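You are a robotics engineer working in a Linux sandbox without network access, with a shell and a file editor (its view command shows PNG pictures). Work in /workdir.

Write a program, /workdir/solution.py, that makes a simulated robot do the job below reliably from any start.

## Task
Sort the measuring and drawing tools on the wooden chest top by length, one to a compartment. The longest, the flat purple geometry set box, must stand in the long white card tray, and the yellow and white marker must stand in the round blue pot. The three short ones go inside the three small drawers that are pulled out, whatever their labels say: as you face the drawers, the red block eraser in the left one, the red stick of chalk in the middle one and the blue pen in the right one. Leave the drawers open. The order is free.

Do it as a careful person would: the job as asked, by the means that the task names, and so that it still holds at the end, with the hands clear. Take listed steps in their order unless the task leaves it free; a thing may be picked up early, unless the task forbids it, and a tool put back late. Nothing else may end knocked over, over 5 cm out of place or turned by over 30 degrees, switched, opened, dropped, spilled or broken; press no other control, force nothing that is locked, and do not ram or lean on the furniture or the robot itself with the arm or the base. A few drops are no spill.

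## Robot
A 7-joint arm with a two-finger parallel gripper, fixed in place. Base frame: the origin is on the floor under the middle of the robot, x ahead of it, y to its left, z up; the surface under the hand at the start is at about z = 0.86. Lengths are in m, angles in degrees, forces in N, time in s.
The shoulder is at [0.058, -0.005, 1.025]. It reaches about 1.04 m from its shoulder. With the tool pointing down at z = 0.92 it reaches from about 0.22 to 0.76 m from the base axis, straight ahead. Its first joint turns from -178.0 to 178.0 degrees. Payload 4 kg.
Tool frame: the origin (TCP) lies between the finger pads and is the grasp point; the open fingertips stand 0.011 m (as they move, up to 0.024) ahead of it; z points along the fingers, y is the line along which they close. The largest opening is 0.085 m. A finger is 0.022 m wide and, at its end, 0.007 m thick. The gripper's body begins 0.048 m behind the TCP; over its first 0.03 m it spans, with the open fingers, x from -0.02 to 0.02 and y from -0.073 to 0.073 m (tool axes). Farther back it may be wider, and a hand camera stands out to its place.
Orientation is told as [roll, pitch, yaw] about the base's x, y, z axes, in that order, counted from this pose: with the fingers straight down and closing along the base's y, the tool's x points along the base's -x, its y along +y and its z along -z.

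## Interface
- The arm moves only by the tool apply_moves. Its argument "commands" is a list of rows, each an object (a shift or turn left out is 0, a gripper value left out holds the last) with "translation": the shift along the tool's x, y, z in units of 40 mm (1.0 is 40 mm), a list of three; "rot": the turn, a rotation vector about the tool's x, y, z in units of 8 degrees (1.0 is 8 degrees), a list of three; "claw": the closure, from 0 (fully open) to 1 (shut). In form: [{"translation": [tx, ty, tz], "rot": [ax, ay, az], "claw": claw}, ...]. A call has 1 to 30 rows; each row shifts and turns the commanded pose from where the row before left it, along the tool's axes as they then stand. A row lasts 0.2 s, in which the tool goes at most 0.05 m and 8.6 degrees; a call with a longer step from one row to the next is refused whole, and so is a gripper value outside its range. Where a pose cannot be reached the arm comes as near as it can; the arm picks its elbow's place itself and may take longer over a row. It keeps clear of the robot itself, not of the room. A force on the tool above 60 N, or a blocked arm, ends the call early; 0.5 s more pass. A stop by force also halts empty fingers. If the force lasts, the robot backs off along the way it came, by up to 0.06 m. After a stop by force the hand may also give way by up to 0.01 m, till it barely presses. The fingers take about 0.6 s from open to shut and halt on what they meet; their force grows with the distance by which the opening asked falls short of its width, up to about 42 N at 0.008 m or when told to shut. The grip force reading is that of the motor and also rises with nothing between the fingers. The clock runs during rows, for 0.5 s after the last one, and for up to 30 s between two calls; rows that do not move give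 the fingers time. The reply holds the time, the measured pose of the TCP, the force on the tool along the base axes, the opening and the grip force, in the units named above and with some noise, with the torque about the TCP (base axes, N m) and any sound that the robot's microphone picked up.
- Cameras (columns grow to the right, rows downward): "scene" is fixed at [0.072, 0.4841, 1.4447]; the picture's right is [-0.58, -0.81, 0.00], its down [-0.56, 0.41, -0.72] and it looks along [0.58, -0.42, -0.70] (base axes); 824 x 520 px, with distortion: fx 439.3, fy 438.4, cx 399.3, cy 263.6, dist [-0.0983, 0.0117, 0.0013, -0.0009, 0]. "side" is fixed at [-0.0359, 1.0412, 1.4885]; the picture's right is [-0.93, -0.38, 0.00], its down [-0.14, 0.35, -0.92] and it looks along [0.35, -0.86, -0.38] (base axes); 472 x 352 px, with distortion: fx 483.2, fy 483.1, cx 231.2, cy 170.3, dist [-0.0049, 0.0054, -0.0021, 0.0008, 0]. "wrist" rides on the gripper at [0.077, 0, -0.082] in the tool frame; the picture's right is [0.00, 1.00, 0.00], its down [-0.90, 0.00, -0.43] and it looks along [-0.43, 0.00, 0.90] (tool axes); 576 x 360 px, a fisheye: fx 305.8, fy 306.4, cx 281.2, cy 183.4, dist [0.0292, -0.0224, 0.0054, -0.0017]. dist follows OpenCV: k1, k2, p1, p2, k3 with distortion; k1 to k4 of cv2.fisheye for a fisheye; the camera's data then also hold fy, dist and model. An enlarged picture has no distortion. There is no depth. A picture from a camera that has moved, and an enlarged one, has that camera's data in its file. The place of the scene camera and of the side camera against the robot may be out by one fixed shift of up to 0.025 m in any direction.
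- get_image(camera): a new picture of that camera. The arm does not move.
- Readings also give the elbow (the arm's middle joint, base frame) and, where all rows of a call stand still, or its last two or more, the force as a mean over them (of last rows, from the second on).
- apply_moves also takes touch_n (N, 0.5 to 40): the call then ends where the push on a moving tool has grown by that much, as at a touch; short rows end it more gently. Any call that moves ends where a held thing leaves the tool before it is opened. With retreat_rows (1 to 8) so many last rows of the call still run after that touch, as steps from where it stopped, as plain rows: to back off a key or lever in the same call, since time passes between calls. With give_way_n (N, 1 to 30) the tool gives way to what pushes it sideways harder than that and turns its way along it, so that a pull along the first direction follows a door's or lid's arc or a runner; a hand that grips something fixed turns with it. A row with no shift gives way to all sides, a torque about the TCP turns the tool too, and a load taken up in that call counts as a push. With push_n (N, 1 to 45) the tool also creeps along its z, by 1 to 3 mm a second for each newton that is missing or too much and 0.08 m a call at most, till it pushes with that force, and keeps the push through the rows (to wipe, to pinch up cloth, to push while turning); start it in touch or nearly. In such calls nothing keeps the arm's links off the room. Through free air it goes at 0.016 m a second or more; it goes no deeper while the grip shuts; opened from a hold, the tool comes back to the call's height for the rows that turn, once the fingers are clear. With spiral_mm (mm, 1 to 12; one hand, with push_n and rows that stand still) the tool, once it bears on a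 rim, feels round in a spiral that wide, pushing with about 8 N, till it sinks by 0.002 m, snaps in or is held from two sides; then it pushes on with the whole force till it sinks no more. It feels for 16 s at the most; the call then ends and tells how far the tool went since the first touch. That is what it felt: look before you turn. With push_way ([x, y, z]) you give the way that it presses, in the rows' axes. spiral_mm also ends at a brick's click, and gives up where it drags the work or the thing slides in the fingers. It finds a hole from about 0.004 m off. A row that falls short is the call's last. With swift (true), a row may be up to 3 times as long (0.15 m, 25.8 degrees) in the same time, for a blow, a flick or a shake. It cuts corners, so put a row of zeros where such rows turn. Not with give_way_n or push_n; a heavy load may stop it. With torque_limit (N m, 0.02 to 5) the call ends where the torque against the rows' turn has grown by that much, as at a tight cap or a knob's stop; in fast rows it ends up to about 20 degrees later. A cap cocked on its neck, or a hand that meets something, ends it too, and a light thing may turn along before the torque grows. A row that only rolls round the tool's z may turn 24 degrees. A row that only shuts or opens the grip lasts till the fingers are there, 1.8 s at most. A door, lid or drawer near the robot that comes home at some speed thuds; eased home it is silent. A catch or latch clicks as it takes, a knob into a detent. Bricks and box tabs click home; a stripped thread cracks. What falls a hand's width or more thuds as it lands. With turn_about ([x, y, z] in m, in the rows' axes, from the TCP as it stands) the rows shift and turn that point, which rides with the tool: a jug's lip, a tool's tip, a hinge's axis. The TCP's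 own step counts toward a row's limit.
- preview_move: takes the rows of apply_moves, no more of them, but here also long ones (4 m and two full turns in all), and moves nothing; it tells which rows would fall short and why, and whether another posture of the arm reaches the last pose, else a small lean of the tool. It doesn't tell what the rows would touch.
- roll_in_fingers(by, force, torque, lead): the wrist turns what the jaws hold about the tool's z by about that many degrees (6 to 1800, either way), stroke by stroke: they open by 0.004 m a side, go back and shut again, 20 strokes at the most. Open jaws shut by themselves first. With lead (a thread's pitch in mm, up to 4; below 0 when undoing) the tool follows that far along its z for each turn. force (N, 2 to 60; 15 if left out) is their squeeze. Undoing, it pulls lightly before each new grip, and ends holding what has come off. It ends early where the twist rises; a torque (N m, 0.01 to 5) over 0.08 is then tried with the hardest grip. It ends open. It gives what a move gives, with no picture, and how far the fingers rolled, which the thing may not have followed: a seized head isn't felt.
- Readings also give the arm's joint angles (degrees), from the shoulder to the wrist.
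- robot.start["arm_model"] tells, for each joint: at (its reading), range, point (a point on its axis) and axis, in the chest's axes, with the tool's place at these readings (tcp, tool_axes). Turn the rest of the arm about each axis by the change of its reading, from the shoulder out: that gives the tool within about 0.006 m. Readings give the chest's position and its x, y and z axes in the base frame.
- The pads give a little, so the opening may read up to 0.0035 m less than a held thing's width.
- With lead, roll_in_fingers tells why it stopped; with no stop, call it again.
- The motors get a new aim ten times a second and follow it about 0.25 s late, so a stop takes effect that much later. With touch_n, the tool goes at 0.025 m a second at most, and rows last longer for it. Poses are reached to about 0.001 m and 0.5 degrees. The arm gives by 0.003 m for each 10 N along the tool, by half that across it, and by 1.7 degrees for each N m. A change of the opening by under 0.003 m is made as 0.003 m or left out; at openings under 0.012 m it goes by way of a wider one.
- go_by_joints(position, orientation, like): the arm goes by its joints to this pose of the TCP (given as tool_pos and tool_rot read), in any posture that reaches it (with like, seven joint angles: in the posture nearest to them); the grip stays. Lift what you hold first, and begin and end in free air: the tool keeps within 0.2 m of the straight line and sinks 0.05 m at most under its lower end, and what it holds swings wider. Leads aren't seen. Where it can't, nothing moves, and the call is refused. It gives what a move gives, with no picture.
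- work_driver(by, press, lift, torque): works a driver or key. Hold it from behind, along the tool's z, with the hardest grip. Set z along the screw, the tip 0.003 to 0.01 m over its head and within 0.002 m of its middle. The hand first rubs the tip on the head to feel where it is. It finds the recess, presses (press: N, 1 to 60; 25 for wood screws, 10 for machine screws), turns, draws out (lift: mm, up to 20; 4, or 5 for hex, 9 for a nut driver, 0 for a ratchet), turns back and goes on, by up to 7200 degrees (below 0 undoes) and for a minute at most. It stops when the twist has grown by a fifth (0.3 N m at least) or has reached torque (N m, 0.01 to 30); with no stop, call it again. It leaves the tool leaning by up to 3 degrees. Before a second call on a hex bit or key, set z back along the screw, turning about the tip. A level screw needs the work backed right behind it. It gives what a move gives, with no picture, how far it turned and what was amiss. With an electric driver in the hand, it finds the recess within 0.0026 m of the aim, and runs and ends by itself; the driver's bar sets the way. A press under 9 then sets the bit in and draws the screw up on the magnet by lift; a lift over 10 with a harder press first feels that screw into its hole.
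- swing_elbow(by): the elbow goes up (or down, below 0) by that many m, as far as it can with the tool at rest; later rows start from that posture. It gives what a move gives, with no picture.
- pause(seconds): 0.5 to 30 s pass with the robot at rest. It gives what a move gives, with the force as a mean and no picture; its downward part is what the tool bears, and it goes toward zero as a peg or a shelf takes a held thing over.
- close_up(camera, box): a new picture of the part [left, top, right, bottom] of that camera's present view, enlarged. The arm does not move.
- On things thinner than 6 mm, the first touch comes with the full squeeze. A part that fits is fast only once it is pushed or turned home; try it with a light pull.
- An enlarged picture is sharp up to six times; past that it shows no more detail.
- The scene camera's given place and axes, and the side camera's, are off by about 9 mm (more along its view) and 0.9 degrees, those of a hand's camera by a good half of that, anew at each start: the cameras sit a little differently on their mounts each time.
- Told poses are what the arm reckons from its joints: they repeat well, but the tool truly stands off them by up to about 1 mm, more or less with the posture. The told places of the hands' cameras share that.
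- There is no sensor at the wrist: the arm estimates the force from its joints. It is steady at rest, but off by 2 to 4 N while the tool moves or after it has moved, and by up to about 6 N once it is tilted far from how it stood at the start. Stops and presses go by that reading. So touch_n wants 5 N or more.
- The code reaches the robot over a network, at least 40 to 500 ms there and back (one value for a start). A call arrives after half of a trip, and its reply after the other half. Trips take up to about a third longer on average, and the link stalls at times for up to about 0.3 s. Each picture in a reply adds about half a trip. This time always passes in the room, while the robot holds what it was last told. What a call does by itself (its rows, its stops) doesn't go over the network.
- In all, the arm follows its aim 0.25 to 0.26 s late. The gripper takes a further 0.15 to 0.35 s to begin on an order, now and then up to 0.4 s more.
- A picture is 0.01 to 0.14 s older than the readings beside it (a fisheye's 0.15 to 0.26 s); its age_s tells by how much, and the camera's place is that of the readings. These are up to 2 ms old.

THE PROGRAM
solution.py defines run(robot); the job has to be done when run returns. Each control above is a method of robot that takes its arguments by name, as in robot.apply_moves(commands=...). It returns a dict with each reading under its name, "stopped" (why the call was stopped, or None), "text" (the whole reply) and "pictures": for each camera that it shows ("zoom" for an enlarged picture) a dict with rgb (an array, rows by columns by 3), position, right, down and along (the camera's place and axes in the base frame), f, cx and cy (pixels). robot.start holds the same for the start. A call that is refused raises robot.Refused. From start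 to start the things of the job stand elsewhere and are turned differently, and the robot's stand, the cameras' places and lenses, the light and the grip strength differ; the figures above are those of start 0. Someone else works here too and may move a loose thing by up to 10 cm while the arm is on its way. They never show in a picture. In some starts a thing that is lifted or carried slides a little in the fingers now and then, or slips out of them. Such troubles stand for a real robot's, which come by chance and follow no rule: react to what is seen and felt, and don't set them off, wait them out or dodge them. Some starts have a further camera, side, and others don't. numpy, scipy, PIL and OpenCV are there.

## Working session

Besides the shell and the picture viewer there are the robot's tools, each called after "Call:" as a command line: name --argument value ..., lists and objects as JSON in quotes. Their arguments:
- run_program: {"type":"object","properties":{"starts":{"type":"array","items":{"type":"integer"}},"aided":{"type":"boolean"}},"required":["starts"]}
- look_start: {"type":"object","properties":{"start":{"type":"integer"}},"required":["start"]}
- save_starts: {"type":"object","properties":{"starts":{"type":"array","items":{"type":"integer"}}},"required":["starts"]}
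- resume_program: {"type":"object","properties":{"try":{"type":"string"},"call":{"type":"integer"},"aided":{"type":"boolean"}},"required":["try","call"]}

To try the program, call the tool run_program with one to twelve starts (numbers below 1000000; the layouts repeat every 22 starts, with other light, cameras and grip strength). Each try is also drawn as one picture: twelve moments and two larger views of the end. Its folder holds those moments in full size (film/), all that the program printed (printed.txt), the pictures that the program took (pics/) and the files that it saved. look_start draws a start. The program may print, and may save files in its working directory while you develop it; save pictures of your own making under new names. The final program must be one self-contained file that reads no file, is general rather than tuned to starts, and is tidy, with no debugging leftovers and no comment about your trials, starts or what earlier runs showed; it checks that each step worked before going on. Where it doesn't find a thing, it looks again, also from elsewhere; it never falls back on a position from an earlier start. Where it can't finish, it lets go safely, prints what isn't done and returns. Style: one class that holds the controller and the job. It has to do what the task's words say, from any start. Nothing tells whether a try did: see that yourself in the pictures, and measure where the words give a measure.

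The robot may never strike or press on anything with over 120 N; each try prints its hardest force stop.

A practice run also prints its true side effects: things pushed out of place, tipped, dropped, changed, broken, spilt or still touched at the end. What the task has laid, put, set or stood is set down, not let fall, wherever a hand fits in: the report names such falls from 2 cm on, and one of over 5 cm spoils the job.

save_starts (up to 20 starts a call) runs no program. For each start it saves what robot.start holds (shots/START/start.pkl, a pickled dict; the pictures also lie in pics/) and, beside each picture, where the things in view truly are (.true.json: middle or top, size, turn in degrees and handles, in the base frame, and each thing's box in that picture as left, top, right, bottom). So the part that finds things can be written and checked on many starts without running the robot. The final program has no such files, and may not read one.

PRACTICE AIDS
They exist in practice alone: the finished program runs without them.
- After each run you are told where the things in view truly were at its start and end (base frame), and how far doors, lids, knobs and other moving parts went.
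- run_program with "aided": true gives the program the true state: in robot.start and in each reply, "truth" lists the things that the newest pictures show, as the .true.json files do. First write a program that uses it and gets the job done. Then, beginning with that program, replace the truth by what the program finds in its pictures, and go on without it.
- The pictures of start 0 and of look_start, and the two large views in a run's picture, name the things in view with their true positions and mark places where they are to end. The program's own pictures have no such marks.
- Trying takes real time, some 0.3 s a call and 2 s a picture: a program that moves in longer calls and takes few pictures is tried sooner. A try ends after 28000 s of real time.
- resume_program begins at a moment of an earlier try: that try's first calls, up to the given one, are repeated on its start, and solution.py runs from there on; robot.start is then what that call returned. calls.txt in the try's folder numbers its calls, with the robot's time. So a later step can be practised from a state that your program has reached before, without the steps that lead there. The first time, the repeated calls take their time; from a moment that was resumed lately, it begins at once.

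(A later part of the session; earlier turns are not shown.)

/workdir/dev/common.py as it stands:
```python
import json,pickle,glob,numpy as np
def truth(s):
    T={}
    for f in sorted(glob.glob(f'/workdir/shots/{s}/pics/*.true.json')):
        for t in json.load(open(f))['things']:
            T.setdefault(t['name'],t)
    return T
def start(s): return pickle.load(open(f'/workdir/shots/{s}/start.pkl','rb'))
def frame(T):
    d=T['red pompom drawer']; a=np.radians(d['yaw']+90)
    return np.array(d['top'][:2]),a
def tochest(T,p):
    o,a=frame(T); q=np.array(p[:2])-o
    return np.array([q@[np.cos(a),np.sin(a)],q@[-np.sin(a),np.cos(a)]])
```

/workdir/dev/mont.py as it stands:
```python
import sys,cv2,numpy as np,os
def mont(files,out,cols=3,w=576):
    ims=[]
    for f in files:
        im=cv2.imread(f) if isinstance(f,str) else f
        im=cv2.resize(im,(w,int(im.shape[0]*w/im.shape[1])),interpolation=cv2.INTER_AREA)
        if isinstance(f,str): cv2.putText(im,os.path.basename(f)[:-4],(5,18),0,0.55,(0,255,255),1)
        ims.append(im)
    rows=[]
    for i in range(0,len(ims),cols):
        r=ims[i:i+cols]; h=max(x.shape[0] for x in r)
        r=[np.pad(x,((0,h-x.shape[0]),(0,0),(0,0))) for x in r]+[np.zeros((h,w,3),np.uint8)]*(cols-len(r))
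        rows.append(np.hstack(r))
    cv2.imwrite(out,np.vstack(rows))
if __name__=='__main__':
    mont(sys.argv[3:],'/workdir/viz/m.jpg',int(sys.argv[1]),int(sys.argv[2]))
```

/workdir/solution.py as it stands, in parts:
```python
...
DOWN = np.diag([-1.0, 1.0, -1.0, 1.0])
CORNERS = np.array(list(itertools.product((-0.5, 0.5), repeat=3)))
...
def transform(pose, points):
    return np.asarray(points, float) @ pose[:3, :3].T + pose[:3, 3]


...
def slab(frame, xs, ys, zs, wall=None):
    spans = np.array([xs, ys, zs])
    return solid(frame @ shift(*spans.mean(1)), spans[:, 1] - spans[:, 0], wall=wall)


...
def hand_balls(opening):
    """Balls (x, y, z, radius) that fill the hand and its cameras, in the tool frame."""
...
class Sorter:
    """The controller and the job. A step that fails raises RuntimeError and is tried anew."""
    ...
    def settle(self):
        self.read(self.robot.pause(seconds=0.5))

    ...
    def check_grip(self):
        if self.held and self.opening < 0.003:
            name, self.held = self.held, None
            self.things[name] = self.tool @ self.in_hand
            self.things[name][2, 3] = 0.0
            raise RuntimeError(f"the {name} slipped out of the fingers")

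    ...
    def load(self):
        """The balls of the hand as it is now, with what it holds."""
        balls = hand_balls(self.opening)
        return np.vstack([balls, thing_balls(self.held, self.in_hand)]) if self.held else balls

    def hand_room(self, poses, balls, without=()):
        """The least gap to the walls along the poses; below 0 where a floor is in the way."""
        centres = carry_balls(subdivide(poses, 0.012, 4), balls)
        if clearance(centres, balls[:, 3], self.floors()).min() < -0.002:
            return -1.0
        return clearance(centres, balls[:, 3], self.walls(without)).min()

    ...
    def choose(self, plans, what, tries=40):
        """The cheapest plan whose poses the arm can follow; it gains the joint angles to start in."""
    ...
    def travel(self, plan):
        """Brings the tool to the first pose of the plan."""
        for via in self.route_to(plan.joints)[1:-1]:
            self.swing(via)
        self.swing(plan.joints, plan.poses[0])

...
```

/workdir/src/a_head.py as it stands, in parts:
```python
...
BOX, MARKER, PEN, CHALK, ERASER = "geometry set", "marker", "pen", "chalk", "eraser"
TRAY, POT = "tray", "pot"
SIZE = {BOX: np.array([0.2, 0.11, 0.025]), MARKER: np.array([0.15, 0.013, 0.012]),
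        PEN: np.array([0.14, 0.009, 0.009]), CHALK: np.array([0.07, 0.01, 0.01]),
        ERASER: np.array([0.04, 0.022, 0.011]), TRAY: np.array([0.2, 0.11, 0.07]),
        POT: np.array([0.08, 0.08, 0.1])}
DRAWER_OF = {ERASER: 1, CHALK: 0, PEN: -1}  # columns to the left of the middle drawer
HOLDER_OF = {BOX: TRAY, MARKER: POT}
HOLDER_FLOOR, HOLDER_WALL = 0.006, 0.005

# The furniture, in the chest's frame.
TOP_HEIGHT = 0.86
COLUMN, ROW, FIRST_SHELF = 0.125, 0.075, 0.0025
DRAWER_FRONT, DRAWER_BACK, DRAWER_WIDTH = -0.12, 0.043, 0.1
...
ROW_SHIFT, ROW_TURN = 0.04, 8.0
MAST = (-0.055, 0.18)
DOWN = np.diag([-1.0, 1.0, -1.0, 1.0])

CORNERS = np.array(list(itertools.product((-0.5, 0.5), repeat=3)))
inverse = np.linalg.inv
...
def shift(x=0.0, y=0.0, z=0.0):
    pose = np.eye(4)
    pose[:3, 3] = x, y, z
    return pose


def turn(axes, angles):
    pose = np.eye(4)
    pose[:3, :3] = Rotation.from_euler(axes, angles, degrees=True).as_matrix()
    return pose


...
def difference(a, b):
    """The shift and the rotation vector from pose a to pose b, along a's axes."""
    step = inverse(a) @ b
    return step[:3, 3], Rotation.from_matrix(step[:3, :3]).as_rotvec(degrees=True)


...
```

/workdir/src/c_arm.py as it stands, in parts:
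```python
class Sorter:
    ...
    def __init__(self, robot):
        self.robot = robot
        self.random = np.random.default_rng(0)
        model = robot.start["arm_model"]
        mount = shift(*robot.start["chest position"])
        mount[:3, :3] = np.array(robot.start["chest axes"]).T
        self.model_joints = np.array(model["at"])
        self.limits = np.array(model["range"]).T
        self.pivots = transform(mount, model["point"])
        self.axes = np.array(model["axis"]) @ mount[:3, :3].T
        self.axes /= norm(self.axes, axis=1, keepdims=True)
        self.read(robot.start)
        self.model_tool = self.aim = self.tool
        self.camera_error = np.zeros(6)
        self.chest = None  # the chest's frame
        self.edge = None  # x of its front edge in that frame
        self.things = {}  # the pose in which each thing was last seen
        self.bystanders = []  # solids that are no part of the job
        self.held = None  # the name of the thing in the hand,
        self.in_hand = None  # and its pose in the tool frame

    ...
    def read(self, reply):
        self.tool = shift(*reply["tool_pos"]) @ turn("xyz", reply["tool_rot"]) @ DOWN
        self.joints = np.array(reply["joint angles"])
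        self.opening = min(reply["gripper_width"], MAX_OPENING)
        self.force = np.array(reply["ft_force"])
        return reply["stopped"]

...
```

```bash
cd /workdir/src; python3 - <<'E'
t=open('a_head.py').read()
t=t.replace('''TRAY, POT = "tray", "pot"
''','''TRAY, POT, REEL = "tray", "pot", "thread reel"
''').replace('''POT: np.array([0.08, 0.08, 0.1])}
''','''POT: np.array([0.08, 0.08, 0.1]), REEL: np.array([0.028, 0.028, 0.036])}
COLOUR = {BOX: "purple", MARKER: "yellow", PEN: "blue", CHALK: "red", ERASER: "red",
          TRAY: "grey", POT: "blue", REEL: "green"}
''').replace("HOLDER_FLOOR, HOLDER_WALL = 0.006, 0.005","HOLDER_FLOOR, HOLDER_WALL = 0.004, 0.005")
t=t.replace("TOP_HEIGHT = 0.86\n","TOP_HEIGHT, FRONT_EDGE, TOP_HALF_LENGTH = 0.86, -0.352, 0.75\n")
t=t.replace("MAST = (-0.055, 0.18)\n","MAST = (-0.055, 0.18)\nCAMERA_PLACE, CAMERA_PITCH = (0.077, 0.0, -0.082), -25.5\n")
open('a_head.py','w').write(t)
t=open('c_arm.py').read()
t=t.replace("        self.edge = None  # x of its front edge in that frame\n","").replace("self.edge","FRONT_EDGE")
t=t.replace("        self.camera_error = np.zeros(6)\n","        self.mounting = np.eye(4)  # the hand camera's true pose against its told one\n        self.gains = white_balance(robot.start[\"pictures\"][\"wrist\"][\"rgb\"])\n")
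open('c_arm.py','w').write(t)
E
cat > b_vision.py <<'E'

# ---------------------------------------------------------------- pictures

def hue_saturation_value(rgb):
    smooth = cv2.GaussianBlur(rgb.astype(np.float32) / 255, (0, 0), 0.8)
    return cv2.split(cv2.cvtColor(smooth, cv2.COLOR_RGB2HSV))


def white_balance(rgb):
    """The gains that give the wood in the picture its usual colour."""
    hue, saturation, value = hue_saturation_value(rgb)
    wood = (np.abs(hue - 32) < 10) & (np.abs(saturation - 0.5) < 0.16) & (value > 0.15)
    if wood.sum() < 2000:
        return np.ones(3)
    return np.array([105, 80, 52]) / np.median(rgb[wood], axis=0)


def colour_masks(rgb):
    hue, saturation, value = hue_saturation_value(rgb)
    bands = {"red": (338, 374, 0.52), "wood": (17, 42, 0.3), "yellow": (40, 66, 0.62),
             "green": (80, 165, 0.38), "blue": (195, 238, 0.25), "purple": (248, 325, 0.11)}
    masks = {colour: ((hue - low) % 360 < high - low) & (saturation > least) & (saturation * value > 0.03)
             for colour, (low, high, least) in bands.items()}
    masks["wood"] &= ~masks["yellow"]
    masks["grey"] = (saturation <= 0.3) & (value > 0.05) & ~masks["purple"]
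    return masks


def make_view(picture, gains):
    """The picture without distortion, as colour masks, with its camera's pose and lens."""
    height, width = picture["rgb"].shape[:2]
    focal, distortion = picture["f"], np.array(picture.get("dist", np.zeros(5)), float)
    lens = np.array([[focal, 0, picture["cx"]], [0, picture.get("fy", focal), picture["cy"]], [0, 0, 1]])
    fisheye = picture.get("model") == "fisheye"
    size = (int(width * 1.5), int(height * 1.55)) if fisheye else (width, height)
    ideal = np.array([[focal, 0, size[0] / 2], [0, focal, size[1] / 2], [0, 0, 1]])
    maps = (cv2.fisheye if fisheye else cv2).initUndistortRectifyMap(
        lens, distortion, np.eye(3), ideal, size, cv2.CV_32FC1)
    rgb = cv2.remap(picture["rgb"], *maps, cv2.INTER_LINEAR, borderMode=cv2.BORDER_REPLICATE) * gains
    valid = (maps[0] > 0) & (maps[0] < width - 1) & (maps[1] > 0) & (maps[1] < height - 1)
    told = shift(*picture["position"])
    told[:3, :3] = np.column_stack([picture["right"], picture["down"], picture["along"]])
    masks = {colour: mask & valid for colour, mask in colour_masks(rgb).items()}
    return SimpleNamespace(told=told, pose=told, focal=focal, centre=ideal[:2, 2], rgb=rgb,
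                           masks=masks, valid=valid)


def project(view, points):
    local = (points - view.pose[:3, 3]) @ view.pose[:3, :3]
    return view.centre + view.focal * local[..., :2] / np.maximum(local[..., 2:], 0.005)


def sample(view, image, points):
    """The image's values where the points appear; 0 outside it."""
    pixels = project(view, points)
    return ndimage.map_coordinates(image, [pixels[..., 1], pixels[..., 0]], order=0)


def on_plane(view, pixels, frame, axis, level):
    """Where the pixels' rays meet the plane at that level of the frame's axis, in that frame."""
    camera = inverse(frame) @ view.pose
    rays = ((pixels - view.centre) / view.focal) @ camera[:3, :2].T + camera[:3, 2]
    reach = (level - camera[axis, 3]) / (rays[..., axis] + 1e-9)
    return camera[:3, 3] + rays * np.where(reach > 0, reach, 1e3)[..., None]


def pixels_of(mask, most=None):
    pixels = np.argwhere(mask)[:, ::-1].astype(float)
    return pixels[::len(pixels) // most + 1] if most else pixels


def nudged(pose, change):
    """The pose after a shift and a turn (a rotation vector) along its own axes."""
    step = shift(*change[:3])
    step[:3, :3] = Rotation.from_rotvec(change[3:], degrees=True).as_matrix()
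    return pose @ step


def frame_pixels(view, most):
    """Pixels of thin blue lines, such as those of the frame between the small drawers."""
    blue = view.masks["blue"]
    broad = ndimage.binary_dilation(ndimage.binary_erosion(blue, iterations=9), iterations=18)
    return pixels_of(blue & view.valid & ~broad, most)


def rough_wall(views):
    """A frame at the foot of the wall on which the blue lines form the drawers' grid."""
    yaws, distances = np.arange(-110, 111, 1.0), np.arange(0.4, 1.0, 0.006)
    scores = np.zeros((len(yaws), len(distances)))
    for view in views:
        pixels = frame_pixels(view, 700)
        for row, yaw in enumerate(yaws):
            points = on_plane(view, pixels, shift(z=TOP_HEIGHT) @ turn("z", yaw), 0, distances[:, None])
            y, z = points[..., 1], points[..., 2]
            on_wall = (np.abs(y) < 1) & (z > 0) & (z < 0.7)
            for phase in (y / COLUMN, z / ROW):
                scores[row] += np.abs((np.exp(2j * np.pi * phase) * on_wall).sum(1))
    row, column = np.unravel_index(scores.argmax(), scores.shape)
    return turn("z", yaws[row]) @ shift(distances[column], 0, TOP_HEIGHT)

E
cd ../dev; cat > load.py <<'E'
import sys,types,os
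import numpy as np
np.set_printoptions(precision=4,suppress=True,linewidth=200)
src=''.join(open('/workdir/src/'+f).read() for f in sorted(os.listdir('/workdir/src')) if f[1]=='_')
exec(compile(src,'sol','exec'))
from common import *
def true_chest(s):
    T={**truth(s%22)}; o,a=frame(T); return shift(*o,0.86)@turn('z',np.degrees(a))@shift(0.035)
E
python3 -c "
from load import *
import time
for s in range(40):
    d=start(s); t=time.time()
    V={k:make_view(p,white_balance(p['rgb'])) for k,p in d['pictures'].items()}
    r=''
    for ks in (['scene'],['wrist'],['scene','wrist']):
        o,a=difference(true_chest(s),rough_wall([V[k] for k in ks])); r+=' | %.3f %.0f'%(o[0],a[2])
    print(s,r,end='   ' if s%2==0 else '\n')
print(time.time()-t)
"
```

```text
0  | -0.769 110 | -0.311 -39 | -0.344 46   1  | -0.019 0 | -0.374 42 | -0.374 42
2  | -0.004 1 | -0.325 7 | 0.002 1   3  | 0.010 0 | -0.370 41 | 0.004 0
4  | -1.038 -129 | -0.353 -23 | -1.038 -129   5  | -0.991 -132 | -0.289 -17 | -0.991 -132
6  | -1.065 -141 | -0.010 1 | -1.065 -141   7  | -1.019 -144 | -0.280 -12 | -1.019 -144
8  | -1.164 -142 | -0.332 13 | -1.164 -142   9  | 0.016 0 | -0.002 0 | 0.004 0
10  | -0.002 1 | -0.002 0 | -0.002 0   11  | -0.021 2 | -0.294 19 | -0.003 2
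12  | -0.994 -112 | -0.349 21 | -0.994 -112   13  | -1.107 -149 | -0.001 -1 | -0.384 -45
14  | -0.824 107 | -0.262 6 | -0.231 -3   15  | -1.072 -155 | -0.008 3 | -0.382 -47
16  | -0.971 -120 | -0.230 12 | -0.971 -120   17  | -1.003 -120 | -0.335 -15 | -0.435 -46
18  | -1.004 -138 | -0.007 0 | -0.389 -45   19  | -1.134 -128 | -0.017 -3 | -0.429 -43
20  | 0.018 -1 | -0.224 -6 | -0.234 14   21  | -0.746 -97 | -0.007 1 | -0.551 -78
22  | -0.737 -101 | -0.228 -10 | -0.717 -99   23  | -0.963 -122 | -0.352 37 | -0.963 -122
24  | 0.008 1 | -0.322 1 | -0.351 22   25  | -1.102 -150 | -0.015 2 | -1.102 -150
26  | -0.995 -112 | -0.424 42 | -0.995 -112   27  | -0.007 1 | -0.007 0 | -0.007 0
28  | -0.073 6 | -0.337 16 | -0.343 19   29  | -0.984 -116 | -0.374 42 | -0.984 -116
30  | -1.125 -127 | -0.337 -16 | -1.125 -127   31  | -0.920 -115 | -0.284 14 | -0.378 -46
32  | -0.812 109 | -0.361 -39 | -0.487 66   33  | -0.008 0 | -0.273 3 | -0.290 17
34  | -1.158 -147 | -0.403 37 | -0.435 -44   35  | -0.955 -121 | -0.322 29 | -0.955 -121
36  | -0.504 74 | -0.366 -40 | -0.366 -40   37  | -1.095 -151 | -0.287 16 | -0.384 -45
38  | -1.062 -134 | -0.011 1 | -0.324 -47   39  | -1.035 -127 | -0.337 -16 | -1.035 -127
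4.312763929367065
```

```bash
cd /workdir/src; python3 - <<'E'
t=open('b_vision.py').read()
a=t.index('def frame_pixels')
t=t[:a]+'''def share(mask, size):
    """The mask's share of the square round each pixel."""
    return cv2.blur(mask.astype(np.float32), (size, size))


def frame_pixels(view, most):
    """Pixels of the thin blue lines between the grey fronts of the small drawers."""
    masks = view.masks
    return pixels_of(masks["navy"] & (share(masks["grey"], 21) > 0.4) & (share(masks["wood"], 21) < 0.03), most)


def rough_wall(views):
    """A frame at the foot of the wall on which the blue lines form the drawers' grid."""
    yaws, distances = np.arange(-100, 101, 1.0), np.arange(0.42, 0.95, 0.006)
    scores = np.zeros((len(yaws), len(distances)))
    for view in views:
        pixels = frame_pixels(view, 500)
        for row, yaw in enumerate(yaws):
            points = on_plane(view, pixels, shift(z=TOP_HEIGHT) @ turn("z", yaw), 0, distances[:, None])
            y, z = points[..., 1].astype(np.float32), points[..., 2].astype(np.float32)
            on_wall = (np.abs(y) < 1) & (z > 0) & (z < 0.7)
            for phase in (y / COLUMN, z / ROW):
                waves = [np.hypot(*[(wave(2 * np.pi * rate * phase) * on_wall).sum(1) for wave in (np.cos, np.sin)])
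                         for rate in (1, 2, 0.5, 1.5)]
                scores[row] += waves[0] + waves[1] - waves[2] - waves[3]
    row, column = np.unravel_index(scores.argmax(), scores.shape)
    return turn("z", yaws[row]) @ shift(distances[column], 0, TOP_HEIGHT)

'''
t=t.replace('"blue": (195, 238, 0.25),','"blue": (195, 238, 0.25), "navy": (195, 228, 0.25),\n            ')
open('b_vision.py','w').write(t)
E
cd ../dev; cat >> load.py <<'E'
PAL={'wood':(40,90,140),'grey':(170,170,170),'red':(0,0,255),'yellow':(0,255,255),'green':(0,255,0),'blue':(255,80,0),'purple':(255,0,255)}
def labels(v):
    im=np.zeros(v.valid.shape+(3,),np.uint8)
    for k,c in PAL.items(): im[v.masks[k]]=c
    im[~v.valid]//=3
    return im
def bgr(v): return np.clip(v.rgb[:,:,::-1]*1.3,0,255).astype(np.uint8).copy()
E
python3 -c "
from load import *
from mont import mont
import time
ims=[]
for s in range(40):
    d=start(s); t=time.time()
    V={k:make_view(p,white_balance(p['rgb'])) for k,p in d['pictures'].items()}
    if s in (0,4,8,10,22,17): ims+= [labels(V['wrist'])]
    r=''
    for ks in (['scene'],['wrist'],['scene','wrist']):
        o,a=difference(true_chest(s),rough_wall([V[k] for k in ks])); r+=' | %.3f %.0f'%(o[0],a[2])
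    print(s,r,end='   ' if s%2==0 else '\n')
print(time.time()-t)
mont(ims,'../viz/m.jpg',3,576)
"
```

```text
0  | 0.014 2 | -0.004 1 | -0.004 1   1  | -0.023 0 | -0.006 -2 | -0.005 -1
2  | -0.002 -1 | 0.004 1 | -0.002 0   3  | 0.018 0 | -0.000 1 | 0.006 0
4  | 0.016 -1 | -0.008 0 | 0.010 -1   5  | 0.012 -2 | 0.007 -1 | 0.007 -1
6  | -0.008 0 | -0.014 0 | -0.008 0   7  | -0.005 1 | 0.001 1 | 0.001 1
8  | -0.039 3 | -0.186 -20 | -0.008 0   9  | 0.012 0 | -0.006 -1 | -0.000 0
10  | -0.006 1 | 0.000 0 | 0.000 0   11  | -0.024 2 | 0.006 1 | -0.000 1
12  | -0.002 1 | 0.003 -3 | 0.010 -1   13  | 0.019 0 | -0.380 46 | 0.013 0
14  | -0.006 0 | -0.163 -32 | 0.000 0   15  | 0.012 1 | 0.006 8 | 0.012 1
16  | -0.004 3 | 0.009 0 | 0.008 2   17  | 0.022 -2 | -0.002 0 | 0.016 -1
18  | -0.006 2 | -0.005 0 | -0.006 2   19  | -0.026 1 | -0.002 0 | -0.014 0
20  | 0.014 -1 | 0.002 -1 | 0.008 -1   21  | 0.024 -2 | 0.001 1 | 0.007 0
22  | -0.004 0 | 0.014 0 | 0.014 0   23  | -0.005 0 | 0.001 -1 | 0.001 0
24  | 0.004 0 | -0.002 0 | 0.004 0   25  | 0.017 2 | -0.019 2 | -0.000 1
26  | -0.014 -2 | 0.004 0 | -0.014 -2   27  | -0.011 0 | -0.005 0 | -0.005 0
28  | -0.064 5 | -0.008 -1 | -0.002 1   29  | -0.005 -1 | -0.005 -1 | -0.005 -1
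30  | -0.020 0 | 0.004 -1 | 0.004 0   31  | -0.012 -1 | -0.006 1 | -0.006 0
32  | 0.000 0 | 0.000 0 | 0.000 0   33  | -0.000 0 | -0.000 0 | -0.000 0
34  | -0.002 0 | -0.009 -2 | -0.002 -1   35  | -0.011 1 | -0.006 -2 | -0.005 0
36  | 0.036 1 | -0.000 1 | 0.024 2   37  | -0.005 1 | -0.005 -1 | 0.001 1
38  | 0.009 0 | -0.047 15 | 0.003 0   39  | 0.016 -1 | 0.010 0 | 0.010 0
1.3854362964630127
```

View /workdir/viz/m.jpg

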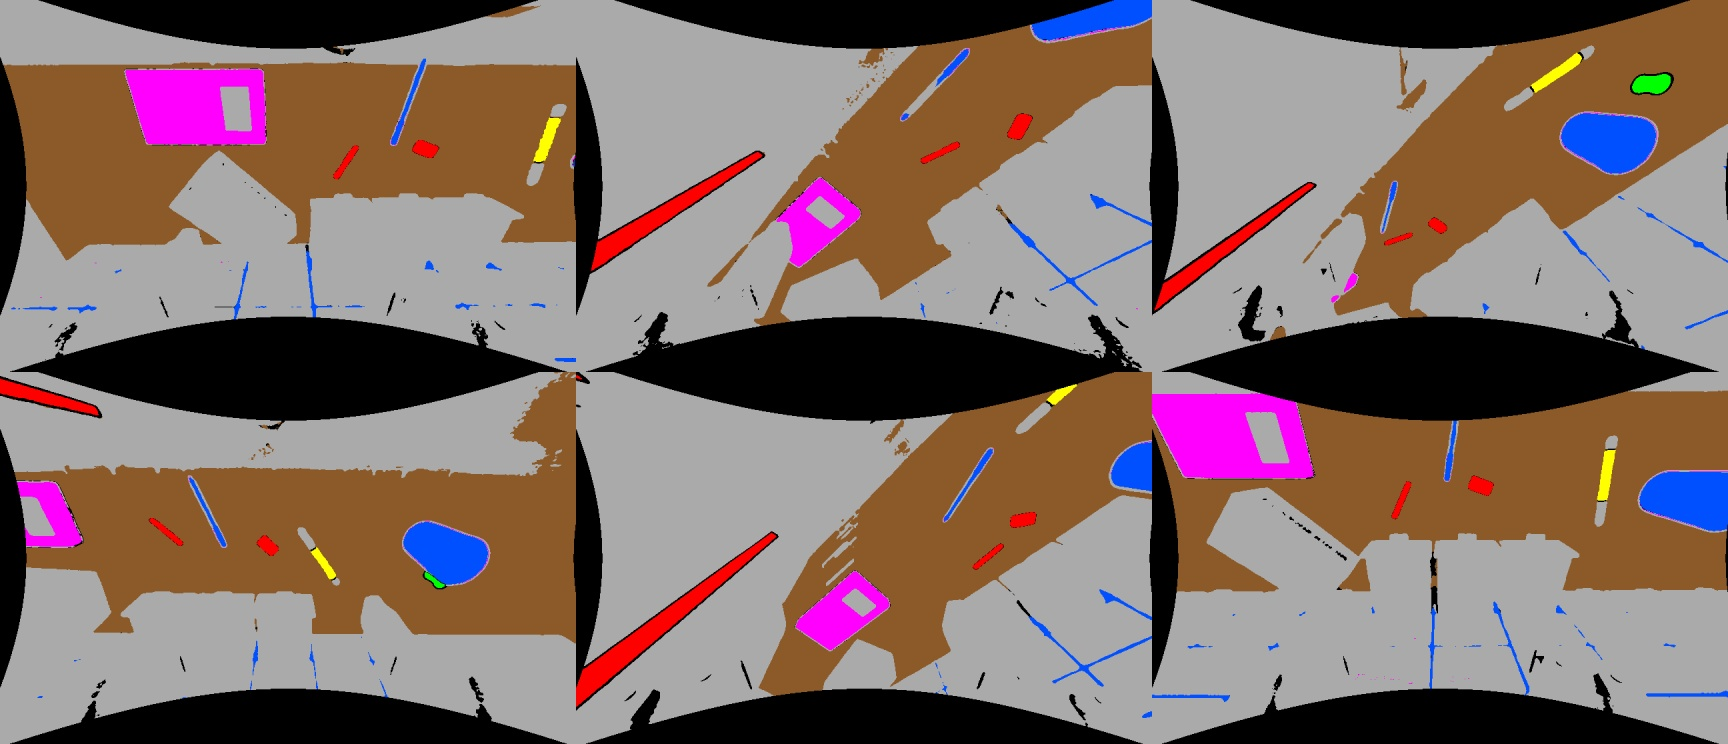

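```bash
cd /workdir/src; cat > d_look.py <<'E'

    # ------------------------------------------------------------ looking

    def look(self):
        """A view from the hand camera; the fingers and what they hold are no valid part of it."""
        self.settle()
        self.check_grip()
        view = make_view(self.robot.get_image(camera="wrist")["pictures"]["wrist"], self.gains)
        view.pose = view.told @ self.mounting
        view.tool = self.tool
        hidden = np.zeros(view.valid.shape, np.uint8)
        for ball in hand_balls(self.opening):
            if ball[2] > -0.08:
                corners = transform(self.tool, ball[:3] + CORNERS * (2 * ball[3] + 0.002))
                cv2.fillConvexPoly(hidden, outline(view, corners).round().astype(np.int32), 1)
        view.valid &= hidden == 0
        return view

    def look_at(self, point, distance=0.36, yaws=(0, -40, 40, -80, 80, 140, -140), tilts=(0, 15, 30)):
        """Looks at the point from one of these sides of the chest; the earlier ones are preferred."""
        camera = shift(*CAMERA_PLACE) @ turn("y", CAMERA_PITCH)
        centre = self.chest @ shift(*transform(inverse(self.chest), point))
        plans = []
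        for (rank, yaw), tilt, farther in itertools.product(enumerate(yaws), tilts, (0, 0.06)):
            pose = (centre @ turn("ZY", (yaw, -tilt)) @ shift(z=distance + farther)
                    @ turn("z", 180) @ DOWN @ inverse(camera))
            if self.hand_room([pose], self.load()) > 0.025:
                cost = 0.15 * rank + abs(tilt - tilts[0]) / 30 + 10 * farther
                plans.append(SimpleNamespace(poses=[pose], cost=cost))
        self.travel(self.choose(plans, "look there", tries=6))
        return self.look()
E
cat >> b_vision.py <<'E'

def outline(view, points):
    """The corners of the points' convex outline in the view."""
    pixels = np.clip(project(view, points), -1e4, 1e4)
    return cv2.convexHull(pixels.astype(np.float32))[:, 0]

E
cat > devtail.py <<'E'


import time,pickle
np.set_printoptions(precision=4,suppress=True,linewidth=200)
LOG=open('log.txt','w')
def L(*a): print(*a,file=LOG,flush=True)
class Spy:
    def __init__(s,r): s.r=r; s.start=r.start; s.Refused=r.Refused; s.n=0; s.last=r.start; s.f=open('rec.pkl','wb'); pickle.dump((0,'start',{},r.start),s.f)
    def __getattr__(s,name):
        def call(**kw):
            s.n+=1
            try: r=getattr(s.r,name)(**kw)
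            except s.Refused as e: L('#',s.n,name,'REFUSED',e); raise
            pickle.dump((s.n,name,kw,r),s.f); s.f.flush()
            if 't' in r:
                if name!='pause': L('#',s.n,name[:5],r['t'],r['tool_pos'],r['tool_rot'],'w',r['gripper_width'],r['gripper_force'],'F',r['ft_force'],np.array(r['joint angles']).round().astype(int),
                  ('dlike %.0f'%np.abs(np.array(kw['like'])-r['joint angles']).max() if 'like' in kw else ''),r['stopped'] or '',{k:v for k,v in r.items() if k not in s.start and 'joints allow' not in k and k!='truth'} or '')
            else: L('#',s.n,name)
            return r
        return call
E
cat > t3.py <<'E'

def run(robot):
    robot=Spy(robot); s=Sorter(robot)
    s.chest=rough_wall([make_view(p,white_balance(p['rgb'])) for k,p in robot.start['pictures'].items() if k!='side'])
    s.bystanders=[slab(s.chest,(-0.4,0.3),(-1,1),(0,0.13)),slab(s.chest,(-0.06,0.3),(-1,1),(0,0.8))]
    for y,z,yaw,tilt,d in ((0.3,0.1,35,55,0.36),(0,0.15,0,60,0.3),(-0.35,0.1,-35,55,0.36)):
        s.look_at(transform(s.chest,(0,y,z)),d,(yaw,),(tilt,tilt-15))
    for y in (-0.52,-0.3,-0.08,0.12,0.3):
        s.look_at(transform(s.chest,(-0.22,y,0)),0.38)
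E
cat ?_*.py devtail.py t3.py > ../solution.py
```

```text
(no output)
```

Call:
run_program --starts '[0,1,4,10,16,17]'

```text
start 0: the program crashed; ended at 1 s after 1 calls; force stops 0; side effects: none; picture: runs/007_start0/film.png
truly, at the start (base frame, m): geometry set middle [0.33, -0.4, 0.872], turned 0.0 degrees; display tray middle [0.511, -0.355, 0.895], turned -134.0 degrees; red chalk middle [0.425, -0.152, 0.865], turned 63.0 degrees; red pompom drawer top [0.587, -0.033, 0.871], turned -90.0 degrees; red eraser middle [0.4, -0.011, 0.865], turned -18.0 degrees; red eraser drawer top [0.587, 0.092, 0.871], turned -90.0 degrees; marker middle [0.399, 0.205, 0.866], turned -80.0 degrees; blue pen pot middle [0.413, 0.315, 0.91], turned 44.0 degrees; blue pen middle [0.323, -0.061, 0.864], turned -98.0 degrees; red chalk drawer top [0.587, -0.158, 0.871], turned -90.0 degrees; pink magnet drawer middle [0.684, -0.283, 1.188], slid to 0.0 (shut 0.0, open 0.12); yellow magnet drawer middle [0.684, -0.283, 1.113], slid to 0.0 (shut 0.0, open 0.12); white magnet drawer middle [0.684, -0.283, 1.263], slid to 0.0 (shut 0.0, open 0.12); green magnet drawer middle [0.684, -0.283, 1.038], slid to 0.0 (shut 0.0, open 0.12); pink chalk drawer middle [0.684, -0.158, 1.188], slid to 0.0 (shut 0.0, open 0.12); yellow chalk drawer middle [0.684, -0.158, 1.113], slid to 0.0 (shut 0.0, open 0.12)
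truly, at the end (base frame, m): geometry set middle [0.33, -0.4, 0.872], turned 0.0 degrees; display tray middle [0.511, -0.355, 0.895], turned -134.0 degrees; red chalk middle [0.425, -0.152, 0.865], turned 63.0 degrees; red pompom drawer top [0.587, -0.033, 0.871], turned -90.0 degrees; red eraser middle [0.4, -0.011, 0.865], turned -18.0 degrees; red eraser drawer top [0.587, 0.092, 0.871], turned -90.0 degrees; marker middle [0.399, 0.205, 0.866], turned -80.0 degrees; blue pen pot middle [0.413, 0.315, 0.91], turned 44.0 degrees; blue pen middle [0.323, -0.061, 0.864], turned -98.0 degrees; red chalk drawer top [0.587, -0.158, 0.871], turned -90.0 degrees; pink magnet drawer middle [0.684, -0.283, 1.188], slid to 0.0 (shut 0.0, open 0.12); yellow magnet drawer middle [0.684, -0.283, 1.113], slid to 0.0 (shut 0.0, open 0.12); white magnet drawer middle [0.684, -0.283, 1.263], slid to 0.0 (shut 0.0, open 0.12); green magnet drawer middle [0.684, -0.283, 1.038], slid to 0.0 (shut 0.0, open 0.12); pink chalk drawer middle [0.684, -0.158, 1.188], slid to 0.0 (shut 0.0, open 0.12); yellow chalk drawer middle [0.684, -0.158, 1.113], slid to 0.0 (shut 0.0, open 0.12)
truly, parts that move: pink magnet drawer slides from 0 (shut) to 120 (open) mm: 0 at the start, 0 to 0 on the way, 0 at the end; yellow magnet drawer slides from 0 (shut) to 120 (open) mm: 0 at the start, 0 to 0 on the way, 0 at the end; white magnet drawer slides from 0 (shut) to 120 (open) mm: 0 at the start, 0 to 0 on the way, 0 at the end; green magnet drawer slides from 0 (shut) to 120 (open) mm: 0 at the start, 0 to 0 on the way, 0 at the end; pink chalk drawer slides from 0 (shut) to 120 (open) mm: 0 at the start, 0 to 0 on the way, 0 at the end; yellow chalk drawer slides from 0 (shut) to 120 (open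) mm: 0 at the start, 0 to 0 on the way, 0 at the end
Traceback (most recent call last):
  File "solution.py", line 619, in run
    s.look_at(transform(s.chest,(0,y,z)),d,(yaw,),(tilt,tilt-15))
    ~~~~~~~~~^^^^^^^^^^^^^^^^^^^^^^^^^^^^^^^^^^^^^^^^^^^^^^^^^^^^
  File "solution.py", line 591, in look_at
    self.travel(self.choose(plans, "look there", tries=6))
    ~~~~~~~~~~~^^^^^^^^^^^^^^^^^^^^^^^^^^^^^^^^^^^^^^^^^^^
  File "solution.py", line 560, in travel
    self.swing(via)
    ~~~~~~~~~~^^^^^
  File "solution.py", line 555, in swing
    raise RuntimeError(f"the arm was stopped ({stopped})")
RuntimeError: the arm was stopped (it found no way there; nothing moved)

start 1: the program ran to its end; ended at 52 s after 27 calls; force stops 0; side effects: none; picture: runs/007_start1/film.png
truly, at the start (base frame, m): geometry set middle [0.587, -0.049, 0.872], turned 45.0 degrees; display tray middle [0.656, 0.137, 0.895], turned -45.0 degrees; red chalk middle [0.448, 0.25, 0.865], turned -100.0 degrees; red pompom drawer top [0.508, 0.392, 0.871], turned -45.0 degrees; red eraser middle [0.289, 0.294, 0.865], turned -175.0 degrees; red eraser drawer top [0.42, 0.48, 0.871], turned -45.0 degrees; marker middle [0.17, 0.363, 0.866], turned -83.0 degrees; blue pen pot middle [0.198, 0.52, 0.91], turned 127.0 degrees; blue pen middle [0.355, 0.18, 0.864], turned 65.0 degrees; red chalk drawer top [0.597, 0.304, 0.871], turned -45.0 degrees; green thread reel middle [0.106, 0.601, 0.878], turned -45.0 degrees; pink peg drawer middle [0.401, 0.638, 1.188], slid to 0.0 (shut 0.0, open 0.12); yellow peg drawer middle [0.401, 0.638, 1.113], slid to 0.0 (shut 0.0, open 0.12); red eraser drawer middle [0.404, 0.465, 0.888], slid to 0.12 (shut 0.0, open 0.12);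 white peg drawer middle [0.401, 0.638, 1.263], slid to 0.0 (shut 0.0, open 0.12); green peg drawer middle [0.401, 0.638, 1.038], slid to 0.0 (shut 0.0, open 0.12)
truly, at the end (base frame, m): geometry set middle [0.587, -0.049, 0.872], turned 45.0 degrees; display tray middle [0.656, 0.137, 0.895], turned -45.0 degrees; red chalk middle [0.448, 0.25, 0.865], turned -100.0 degrees; red pompom drawer top [0.508, 0.392, 0.871], turned -45.0 degrees; red eraser middle [0.289, 0.294, 0.865], turned -175.0 degrees; red eraser drawer top [0.42, 0.48, 0.871], turned -45.0 degrees; marker middle [0.17, 0.363, 0.866], turned -83.0 degrees; blue pen pot middle [0.198, 0.52, 0.91], turned 127.0 degrees; blue pen middle [0.355, 0.18, 0.864], turned 65.0 degrees; red chalk drawer top [0.597, 0.304, 0.871], turned -45.0 degrees; green thread reel middle [0.106, 0.601, 0.878], turned -45.0 degrees; yellow bell drawer middle [0.312, 0.726, 1.113], slid to 0.0 (shut 0.0, open 0.12); pink bell drawer middle [0.312, 0.726, 1.188], slid to 0.0 (shut 0.0, open 0.12); green bell drawer middle [0.312, 0.726, 1.038], slid to 0.0 (shut 0.0, open 0.12); green bell middle [0.307, 0.734, 1.032], turned -54.0 degrees; yellow thread drawer middle [0.224, 0.815, 1.113], slid to 0.0 (shut 0.0, open 0.12)
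truly, parts that move: pink peg drawer slides from 0 (shut) to 120 (open) mm: 0 at the start, 0 to 0 on the way, 0 at the end; yellow peg drawer slides from 0 (shut) to 120 (open) mm: 0 at the start, 0 to 0 on the way, 0 at the end; red eraser drawer slides from 0 (shut) to 120 (open) mm: 120 at the start, 120 to 120 on the way, 120 at the end; white peg drawer slides from 0 (shut) to 120 (open) mm: 0 at the start, 0 to 0 on the way, 0 at the end; green peg drawer slides from 0 (shut) to 120 (open) mm: 0 at the start, 0 to 0 on the way, 0 at the end; blue peg drawer slides from 0 (shut) to 120 (open) mm: 0 at the start, 0 to 0 on the way, 0 at the end; yellow bell drawer slides from 0 (shut) to 120 (open) mm: 0 at the start, 0 to 0 on the way, 0 at the end; pink bell drawer slides from 0 (shut) to 120 (open) mm: 0 at the start, 0 to 0 on the way, 0 at the end

start 4: the program ran to its end; ended at 39 s after 25 calls; force stops 0; side effects: none; picture: runs/007_start4/film.png
truly, at the start (base frame, m): geometry set middle [0.622, -0.014, 0.872], turned 45.0 degrees; display tray middle [0.82, 0.027, 0.895], turned 119.0 degrees; red chalk middle [0.464, 0.24, 0.865], turned -152.0 degrees; red pompom drawer top [0.544, 0.427, 0.871], turned -45.0 degrees; red eraser middle [0.416, 0.368, 0.865], turned 78.0 degrees; red eraser drawer top [0.456, 0.516, 0.871], turned -45.0 degrees; marker middle [0.171, 0.498, 0.866], turned 47.0 degrees; blue pen pot middle [0.26, 0.374, 0.91], turned -179.0 degrees; blue pen middle [0.359, 0.21, 0.864], turned 48.0 degrees; red chalk drawer middle [0.616, 0.323, 0.888], slid to 0.12 (shut 0.0, open 0.12); pink chalk drawer middle [0.701, 0.408, 1.188], slid to 0.0 (shut 0.0, open 0.12); yellow chalk drawer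 middle [0.701, 0.408, 1.113], slid to 0.0 (shut 0.0, open 0.12); red pompom drawer middle [0.528, 0.411, 0.888], slid to 0.12 (shut 0.0, open 0.12); pink magnet drawer middle [0.79, 0.319, 1.188], slid to 0.0 (shut 0.0, open 0.12); yellow magnet drawer middle [0.79, 0.319, 1.113], slid to 0.0 (shut 0.0, open 0.12); white chalk drawer middle [0.701, 0.408, 1.263], slid to 0.0 (shut 0.0, open 0.12)
truly, at the end (base frame, m): geometry set middle [0.622, -0.014, 0.872], turned 45.0 degrees; display tray middle [0.82, 0.027, 0.895], turned 119.0 degrees; red chalk middle [0.464, 0.24, 0.865], turned -152.0 degrees; red eraser middle [0.416, 0.368, 0.865], turned 78.0 degrees; red eraser drawer top [0.456, 0.516, 0.871], turned -45.0 degrees; marker middle [0.171, 0.498, 0.866], turned 47.0 degrees; blue pen pot middle [0.26, 0.374, 0.91], turned -179.0 degrees; blue pen middle [0.359, 0.21, 0.864], turned 48.0 degrees; green thread reel middle [0.141, 0.636, 0.878], turned -45.0 degrees; yellow bell drawer middle [0.348, 0.761, 1.113], slid to 0.0 (shut 0.0, open 0.12); pink bell drawer middle [0.348, 0.761, 1.188], slid to 0.0 (shut 0.0, open 0.12); green bell drawer middle [0.348, 0.761, 1.038], slid to 0.0 (shut 0.0, open 0.12); green bell middle [0.343, 0.769, 1.032], turned -54.0 degrees; yellow peg drawer middle [0.436, 0.673, 1.113], slid to 0.0 (shut 0.0, open 0.12); yellow thread drawer middle [0.259, 0.85, 1.113], slid to 0.0 (shut 0.0, open 0.12); white bell drawer middle [0.348, 0.761, 1.263], slid to 0.0 (shut 0.0, open 0.12)
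truly, parts that move: red chalk drawer slides from 0 (shut) to 120 (open) mm: 120 at the start, 120 to 120 on the way, 120 at the end; pink chalk drawer slides from 0 (shut) to 120 (open) mm: 0 at the start, 0 to 0 on the way, 0 at the end; yellow chalk drawer slides from 0 (shut) to 120 (open) mm: 0 at the start, 0 to 0 on the way, 0 at the end; red pompom drawer slides from 0 (shut) to 120 (open) mm: 120 at the start, 120 to 120 on the way, 120 at the end; pink magnet drawer slides from 0 (shut) to 120 (open) mm: 0 at the start, 0 to 0 on the way, 0 at the end; yellow magnet drawer slides from 0 (shut) to 120 (open) mm: 0 at the start, 0 to 0 on the way, 0 at the end; white chalk drawer slides from 0 (shut) to 120 (open) mm: 0 at the start, 0 to 0 on the way, 0 at the end; pink peg drawer slides from 0 (shut) to 120 (open) mm: 0 at the start, 0 to 0 on the way, 0 at the end

start 10: the program ran to its end; ended at 43 s after 26 calls; force stops 0; side effects: none; picture: runs/007_start10/film.png
truly, at the start (base frame, m): geometry set middle [0.38, -0.4, 0.872], turned 0.0 degrees; display tray middle [0.55, -0.403, 0.895], turned 86.0 degrees; red chalk middle [0.412, -0.131, 0.865], turned 133.0 degrees; red pompom drawer top [0.637, -0.033, 0.871], turned -90.0 degrees; red eraser middle [0.438, 0.059, 0.865], turned 135.0 degrees; red eraser drawer top [0.637, 0.092, 0.871], turned -90.0 degrees; marker middle [0.463, 0.162, 0.866], turned 125.0 degrees; blue pen pot middle [0.424, 0.359, 0.91], turned 89.0 degrees; blue pen middle [0.375, -0.048, 0.864], turned -71.0 degrees; red chalk drawer top [0.637, -0.158, 0.871], turned -90.0 degrees; red eraser drawer middle [0.614, 0.092, 0.888], slid to 0.12 (shut 0.0, open 0.12); pink eraser drawer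 middle [0.734, 0.092, 1.188], slid to 0.0 (shut 0.0, open 0.12); yellow eraser drawer middle [0.734, 0.092, 1.113], slid to 0.0 (shut 0.0, open 0.12); red pompom drawer middle [0.614, -0.033, 0.888], slid to 0.12 (shut 0.0, open 0.12); white eraser drawer middle [0.734, 0.092, 1.263], slid to 0.0 (shut 0.0, open 0.12); green eraser drawer middle [0.734, 0.092, 1.038], slid to 0.0 (shut 0.0, open 0.12)
truly, at the end (base frame, m): geometry set middle [0.38, -0.4, 0.872], turned 0.0 degrees; display tray middle [0.55, -0.403, 0.895], turned 86.0 degrees; red chalk middle [0.412, -0.131, 0.865], turned 133.0 degrees; red pompom drawer top [0.637, -0.033, 0.871], turned -90.0 degrees; red eraser middle [0.438, 0.059, 0.865], turned 135.0 degrees; red eraser drawer top [0.637, 0.092, 0.871], turned -90.0 degrees; marker middle [0.463, 0.162, 0.866], turned 125.0 degrees; blue pen pot middle [0.424, 0.359, 0.91], turned 89.0 degrees; blue pen middle [0.375, -0.048, 0.864], turned -71.0 degrees; red chalk drawer top [0.637, -0.158, 0.871], turned -90.0 degrees; green thread reel middle [0.5, 0.4, 0.878], turned -90.0 degrees; yellow bell drawer middle [0.734, 0.342, 1.113], slid to 0.0 (shut 0.0, open 0.12); pink bell drawer middle [0.734, 0.342, 1.188], slid to 0.0 (shut 0.0, open 0.12); yellow peg drawer middle [0.734, 0.217, 1.113], slid to 0.0 (shut 0.0, open 0.12); pink peg drawer middle [0.734, 0.217, 1.188], slid to 0.0 (shut 0.0, open 0.12); green bell drawer middle [0.734, 0.342, 1.038], slid to 0.0 (shut 0.0, open 0.12)
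truly, parts that move: red eraser drawer slides from 0 (shut) to 120 (open) mm: 120 at the start, 120 to 120 on the way, 120 at the end; pink eraser drawer slides from 0 (shut) to 120 (open) mm: 0 at the start, 0 to 0 on the way, 0 at the end; yellow eraser drawer slides from 0 (shut) to 120 (open) mm: 0 at the start, 0 to 0 on the way, 0 at the end; red pompom drawer slides from 0 (shut) to 120 (open) mm: 120 at the start, 120 to 120 on the way, 120 at the end; white eraser drawer slides from 0 (shut) to 120 (open) mm: 0 at the start, 0 to 0 on the way, 0 at the end; green eraser drawer slides from 0 (shut) to 120 (open) mm: 0 at the start, 0 to 0 on the way, 0 at the end; yellow peg drawer slides from 0 (shut) to 120 (open) mm: 0 at the start, 0 to 0 on the way, 0 at the end; pink peg drawer slides from 0 (shut) to 120 (open) mm: 0 at the start, 0 to 0 on the way, 0 at the end

start 16: the program ran to its end; ended at 44 s after 26 calls; force stops 0; side effects: none; picture: runs/007_start16/film.png
truly, at the start (base frame, m): geometry set middle [0.587, -0.12, 0.872], turned 45.0 degrees; display tray middle [0.725, 0.019, 0.895], turned 139.0 degrees; red chalk middle [0.477, 0.137, 0.865], turned 36.0 degrees; red pompom drawer top [0.508, 0.321, 0.871], turned -45.0 degrees; red eraser middle [0.368, 0.278, 0.865], turned -142.0 degrees; red eraser drawer top [0.42, 0.41, 0.871], turned -45.0 degrees; marker middle [0.24, 0.492, 0.866], turned 57.0 degrees; blue pen pot middle [0.105, 0.368, 0.91], turned 58.0 degrees; blue pen middle [0.317, 0.178, 0.864], turned -7.0 degrees; red chalk drawer top [0.597, 0.233, 0.871], turned -45.0 degrees; pink eraser drawer middle [0.489, 0.479, 1.188], slid to 0.0 (shut 0.0, open 0.12); yellow eraser drawer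 middle [0.489, 0.479, 1.113], slid to 0.0 (shut 0.0, open 0.12); red eraser drawer middle [0.404, 0.394, 0.888], slid to 0.12 (shut 0.0, open 0.12); pink pompom drawer middle [0.577, 0.39, 1.188], slid to 0.0 (shut 0.0, open 0.12); yellow pompom drawer middle [0.577, 0.39, 1.113], slid to 0.0 (shut 0.0, open 0.12); white eraser drawer middle [0.489, 0.479, 1.263], slid to 0.0 (shut 0.0, open 0.12)
truly, at the end (base frame, m): geometry set middle [0.587, -0.12, 0.872], turned 45.0 degrees; display tray middle [0.725, 0.019, 0.895], turned 139.0 degrees; red chalk middle [0.477, 0.137, 0.865], turned 36.0 degrees; red pompom drawer top [0.508, 0.321, 0.871], turned -45.0 degrees; red eraser middle [0.368, 0.278, 0.865], turned -142.0 degrees; red eraser drawer top [0.42, 0.41, 0.871], turned -45.0 degrees; marker middle [0.24, 0.492, 0.866], turned 57.0 degrees; blue pen pot middle [0.105, 0.368, 0.91], turned 58.0 degrees; blue pen middle [0.317, 0.178, 0.864], turned -7.0 degrees; red chalk drawer top [0.597, 0.233, 0.871], turned -45.0 degrees; green thread reel middle [0.106, 0.53, 0.878], turned -45.0 degrees; yellow bell drawer middle [0.312, 0.655, 1.113], slid to 0.0 (shut 0.0, open 0.12); pink bell drawer middle [0.312, 0.655, 1.188], slid to 0.0 (shut 0.0, open 0.12); yellow thread drawer middle [0.224, 0.744, 1.113], slid to 0.0 (shut 0.0, open 0.12); pink thread drawer middle [0.224, 0.744, 1.188], slid to 0.0 (shut 0.0, open 0.12); yellow thread reel middle [0.216, 0.754, 1.114], turned -55.0 degrees
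truly, parts that move: pink eraser drawer slides from 0 (shut) to 120 (open) mm: 0 at the start, 0 to 0 on the way, 0 at the end; yellow eraser drawer slides from 0 (shut) to 120 (open) mm: 0 at the start, 0 to 0 on the way, 0 at the end; red eraser drawer slides from 0 (shut) to 120 (open) mm: 120 at the start, 120 to 120 on the way, 120 at the end; pink pompom drawer slides from 0 (shut) to 120 (open) mm: 0 at the start, 0 to 0 on the way, 0 at the end; yellow pompom drawer slides from 0 (shut) to 120 (open) mm: 0 at the start, 0 to 0 on the way, 0 at the end; white eraser drawer slides from 0 (shut) to 120 (open) mm: 0 at the start, 0 to 0 on the way, 0 at the end; yellow peg drawer slides from 0 (shut) to 120 (open) mm: 0 at the start, 0 to 0 on the way, 0 at the end; pink peg drawer slides from 0 (shut) to 120 (open) mm: 0 at the start, 0 to 0 on the way, 0 at the end

start 17: the program ran to its end; ended at 41 s after 25 calls; force stops 0; side effects: none; picture: runs/007_start17/film.png
truly, at the start (base frame, m): geometry set middle [0.622, -0.014, 0.872], turned 45.0 degrees; display tray middle [0.827, 0.019, 0.895], turned -29.0 degrees; red chalk middle [0.476, 0.292, 0.865], turned 50.0 degrees; red pompom drawer top [0.544, 0.427, 0.871], turned -45.0 degrees; red eraser middle [0.399, 0.337, 0.865], turned -169.0 degrees; red eraser drawer top [0.455, 0.516, 0.871], turned -45.0 degrees; marker middle [0.204, 0.332, 0.866], turned -134.0 degrees; blue pen pot middle [0.305, 0.499, 0.91], turned 7.0 degrees; blue pen middle [0.344, 0.217, 0.864], turned 65.0 degrees; red chalk drawer top [0.632, 0.339, 0.871], turned -45.0 degrees
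truly, at the end (base frame, m): geometry set middle [0.622, -0.014, 0.872], turned 45.0 degrees; display tray middle [0.827, 0.019, 0.895], turned -29.0 degrees; red chalk middle [0.476, 0.292, 0.865], turned 50.0 degrees; red pompom drawer top [0.544, 0.427, 0.871], turned -45.0 degrees; red eraser middle [0.399, 0.337, 0.865], turned -169.0 degrees; red eraser drawer top [0.455, 0.516, 0.871], turned -45.0 degrees; marker middle [0.204, 0.332, 0.866], turned -134.0 degrees; blue pen pot middle [0.305, 0.499, 0.91], turned 7.0 degrees; blue pen middle [0.344, 0.217, 0.864], turned 65.0 degrees; red chalk drawer top [0.632, 0.339, 0.871], turned -45.0 degrees; green thread reel middle [0.141, 0.636, 0.878], turned -45.0 degrees; yellow bell drawer middle [0.347, 0.762, 1.113], slid to 0.0 (shut 0.0, open 0.12); pink bell drawer middle [0.347, 0.762, 1.188], slid to 0.0 (shut 0.0, open 0.12); green bell drawer middle [0.347, 0.762, 1.038], slid to 0.0 (shut 0.0, open 0.12); green bell middle [0.342, 0.769, 1.032], turned -54.0 degrees; yellow peg drawer middle [0.436, 0.673, 1.113], slid to 0.0 (shut 0.0, open 0.12)
truly, parts that move: pink eraser drawer slides from 0 (shut) to 120 (open) mm: 0 at the start, 0 to 0 on the way, 0 at the end; pink peg drawer slides from 0 (shut) to 120 (open) mm: 0 at the start, 0 to 0 on the way, 0 at the end; white eraser drawer slides from 0 (shut) to 120 (open) mm: 0 at the start, 0 to 0 on the way, 0 at the end; white peg drawer slides from 0 (shut) to 120 (open) mm: 0 at the start, 0 to 0 on the way, 0 at the end; yellow eraser drawer slides from 0 (shut) to 120 (open) mm: 0 at the start, 0 to 0 on the way, 0 at the end; yellow peg drawer slides from 0 (shut) to 120 (open) mm: 0 at the start, 0 to 0 on the way, 0 at the end; green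 peg drawer slides from 0 (shut) to 120 (open) mm: 0 at the start, 0 to 0 on the way, 0 at the end; yellow bell drawer slides from 0 (shut) to 120 (open) mm: 0 at the start, 0 to 0 on the way, 0 at the end
```

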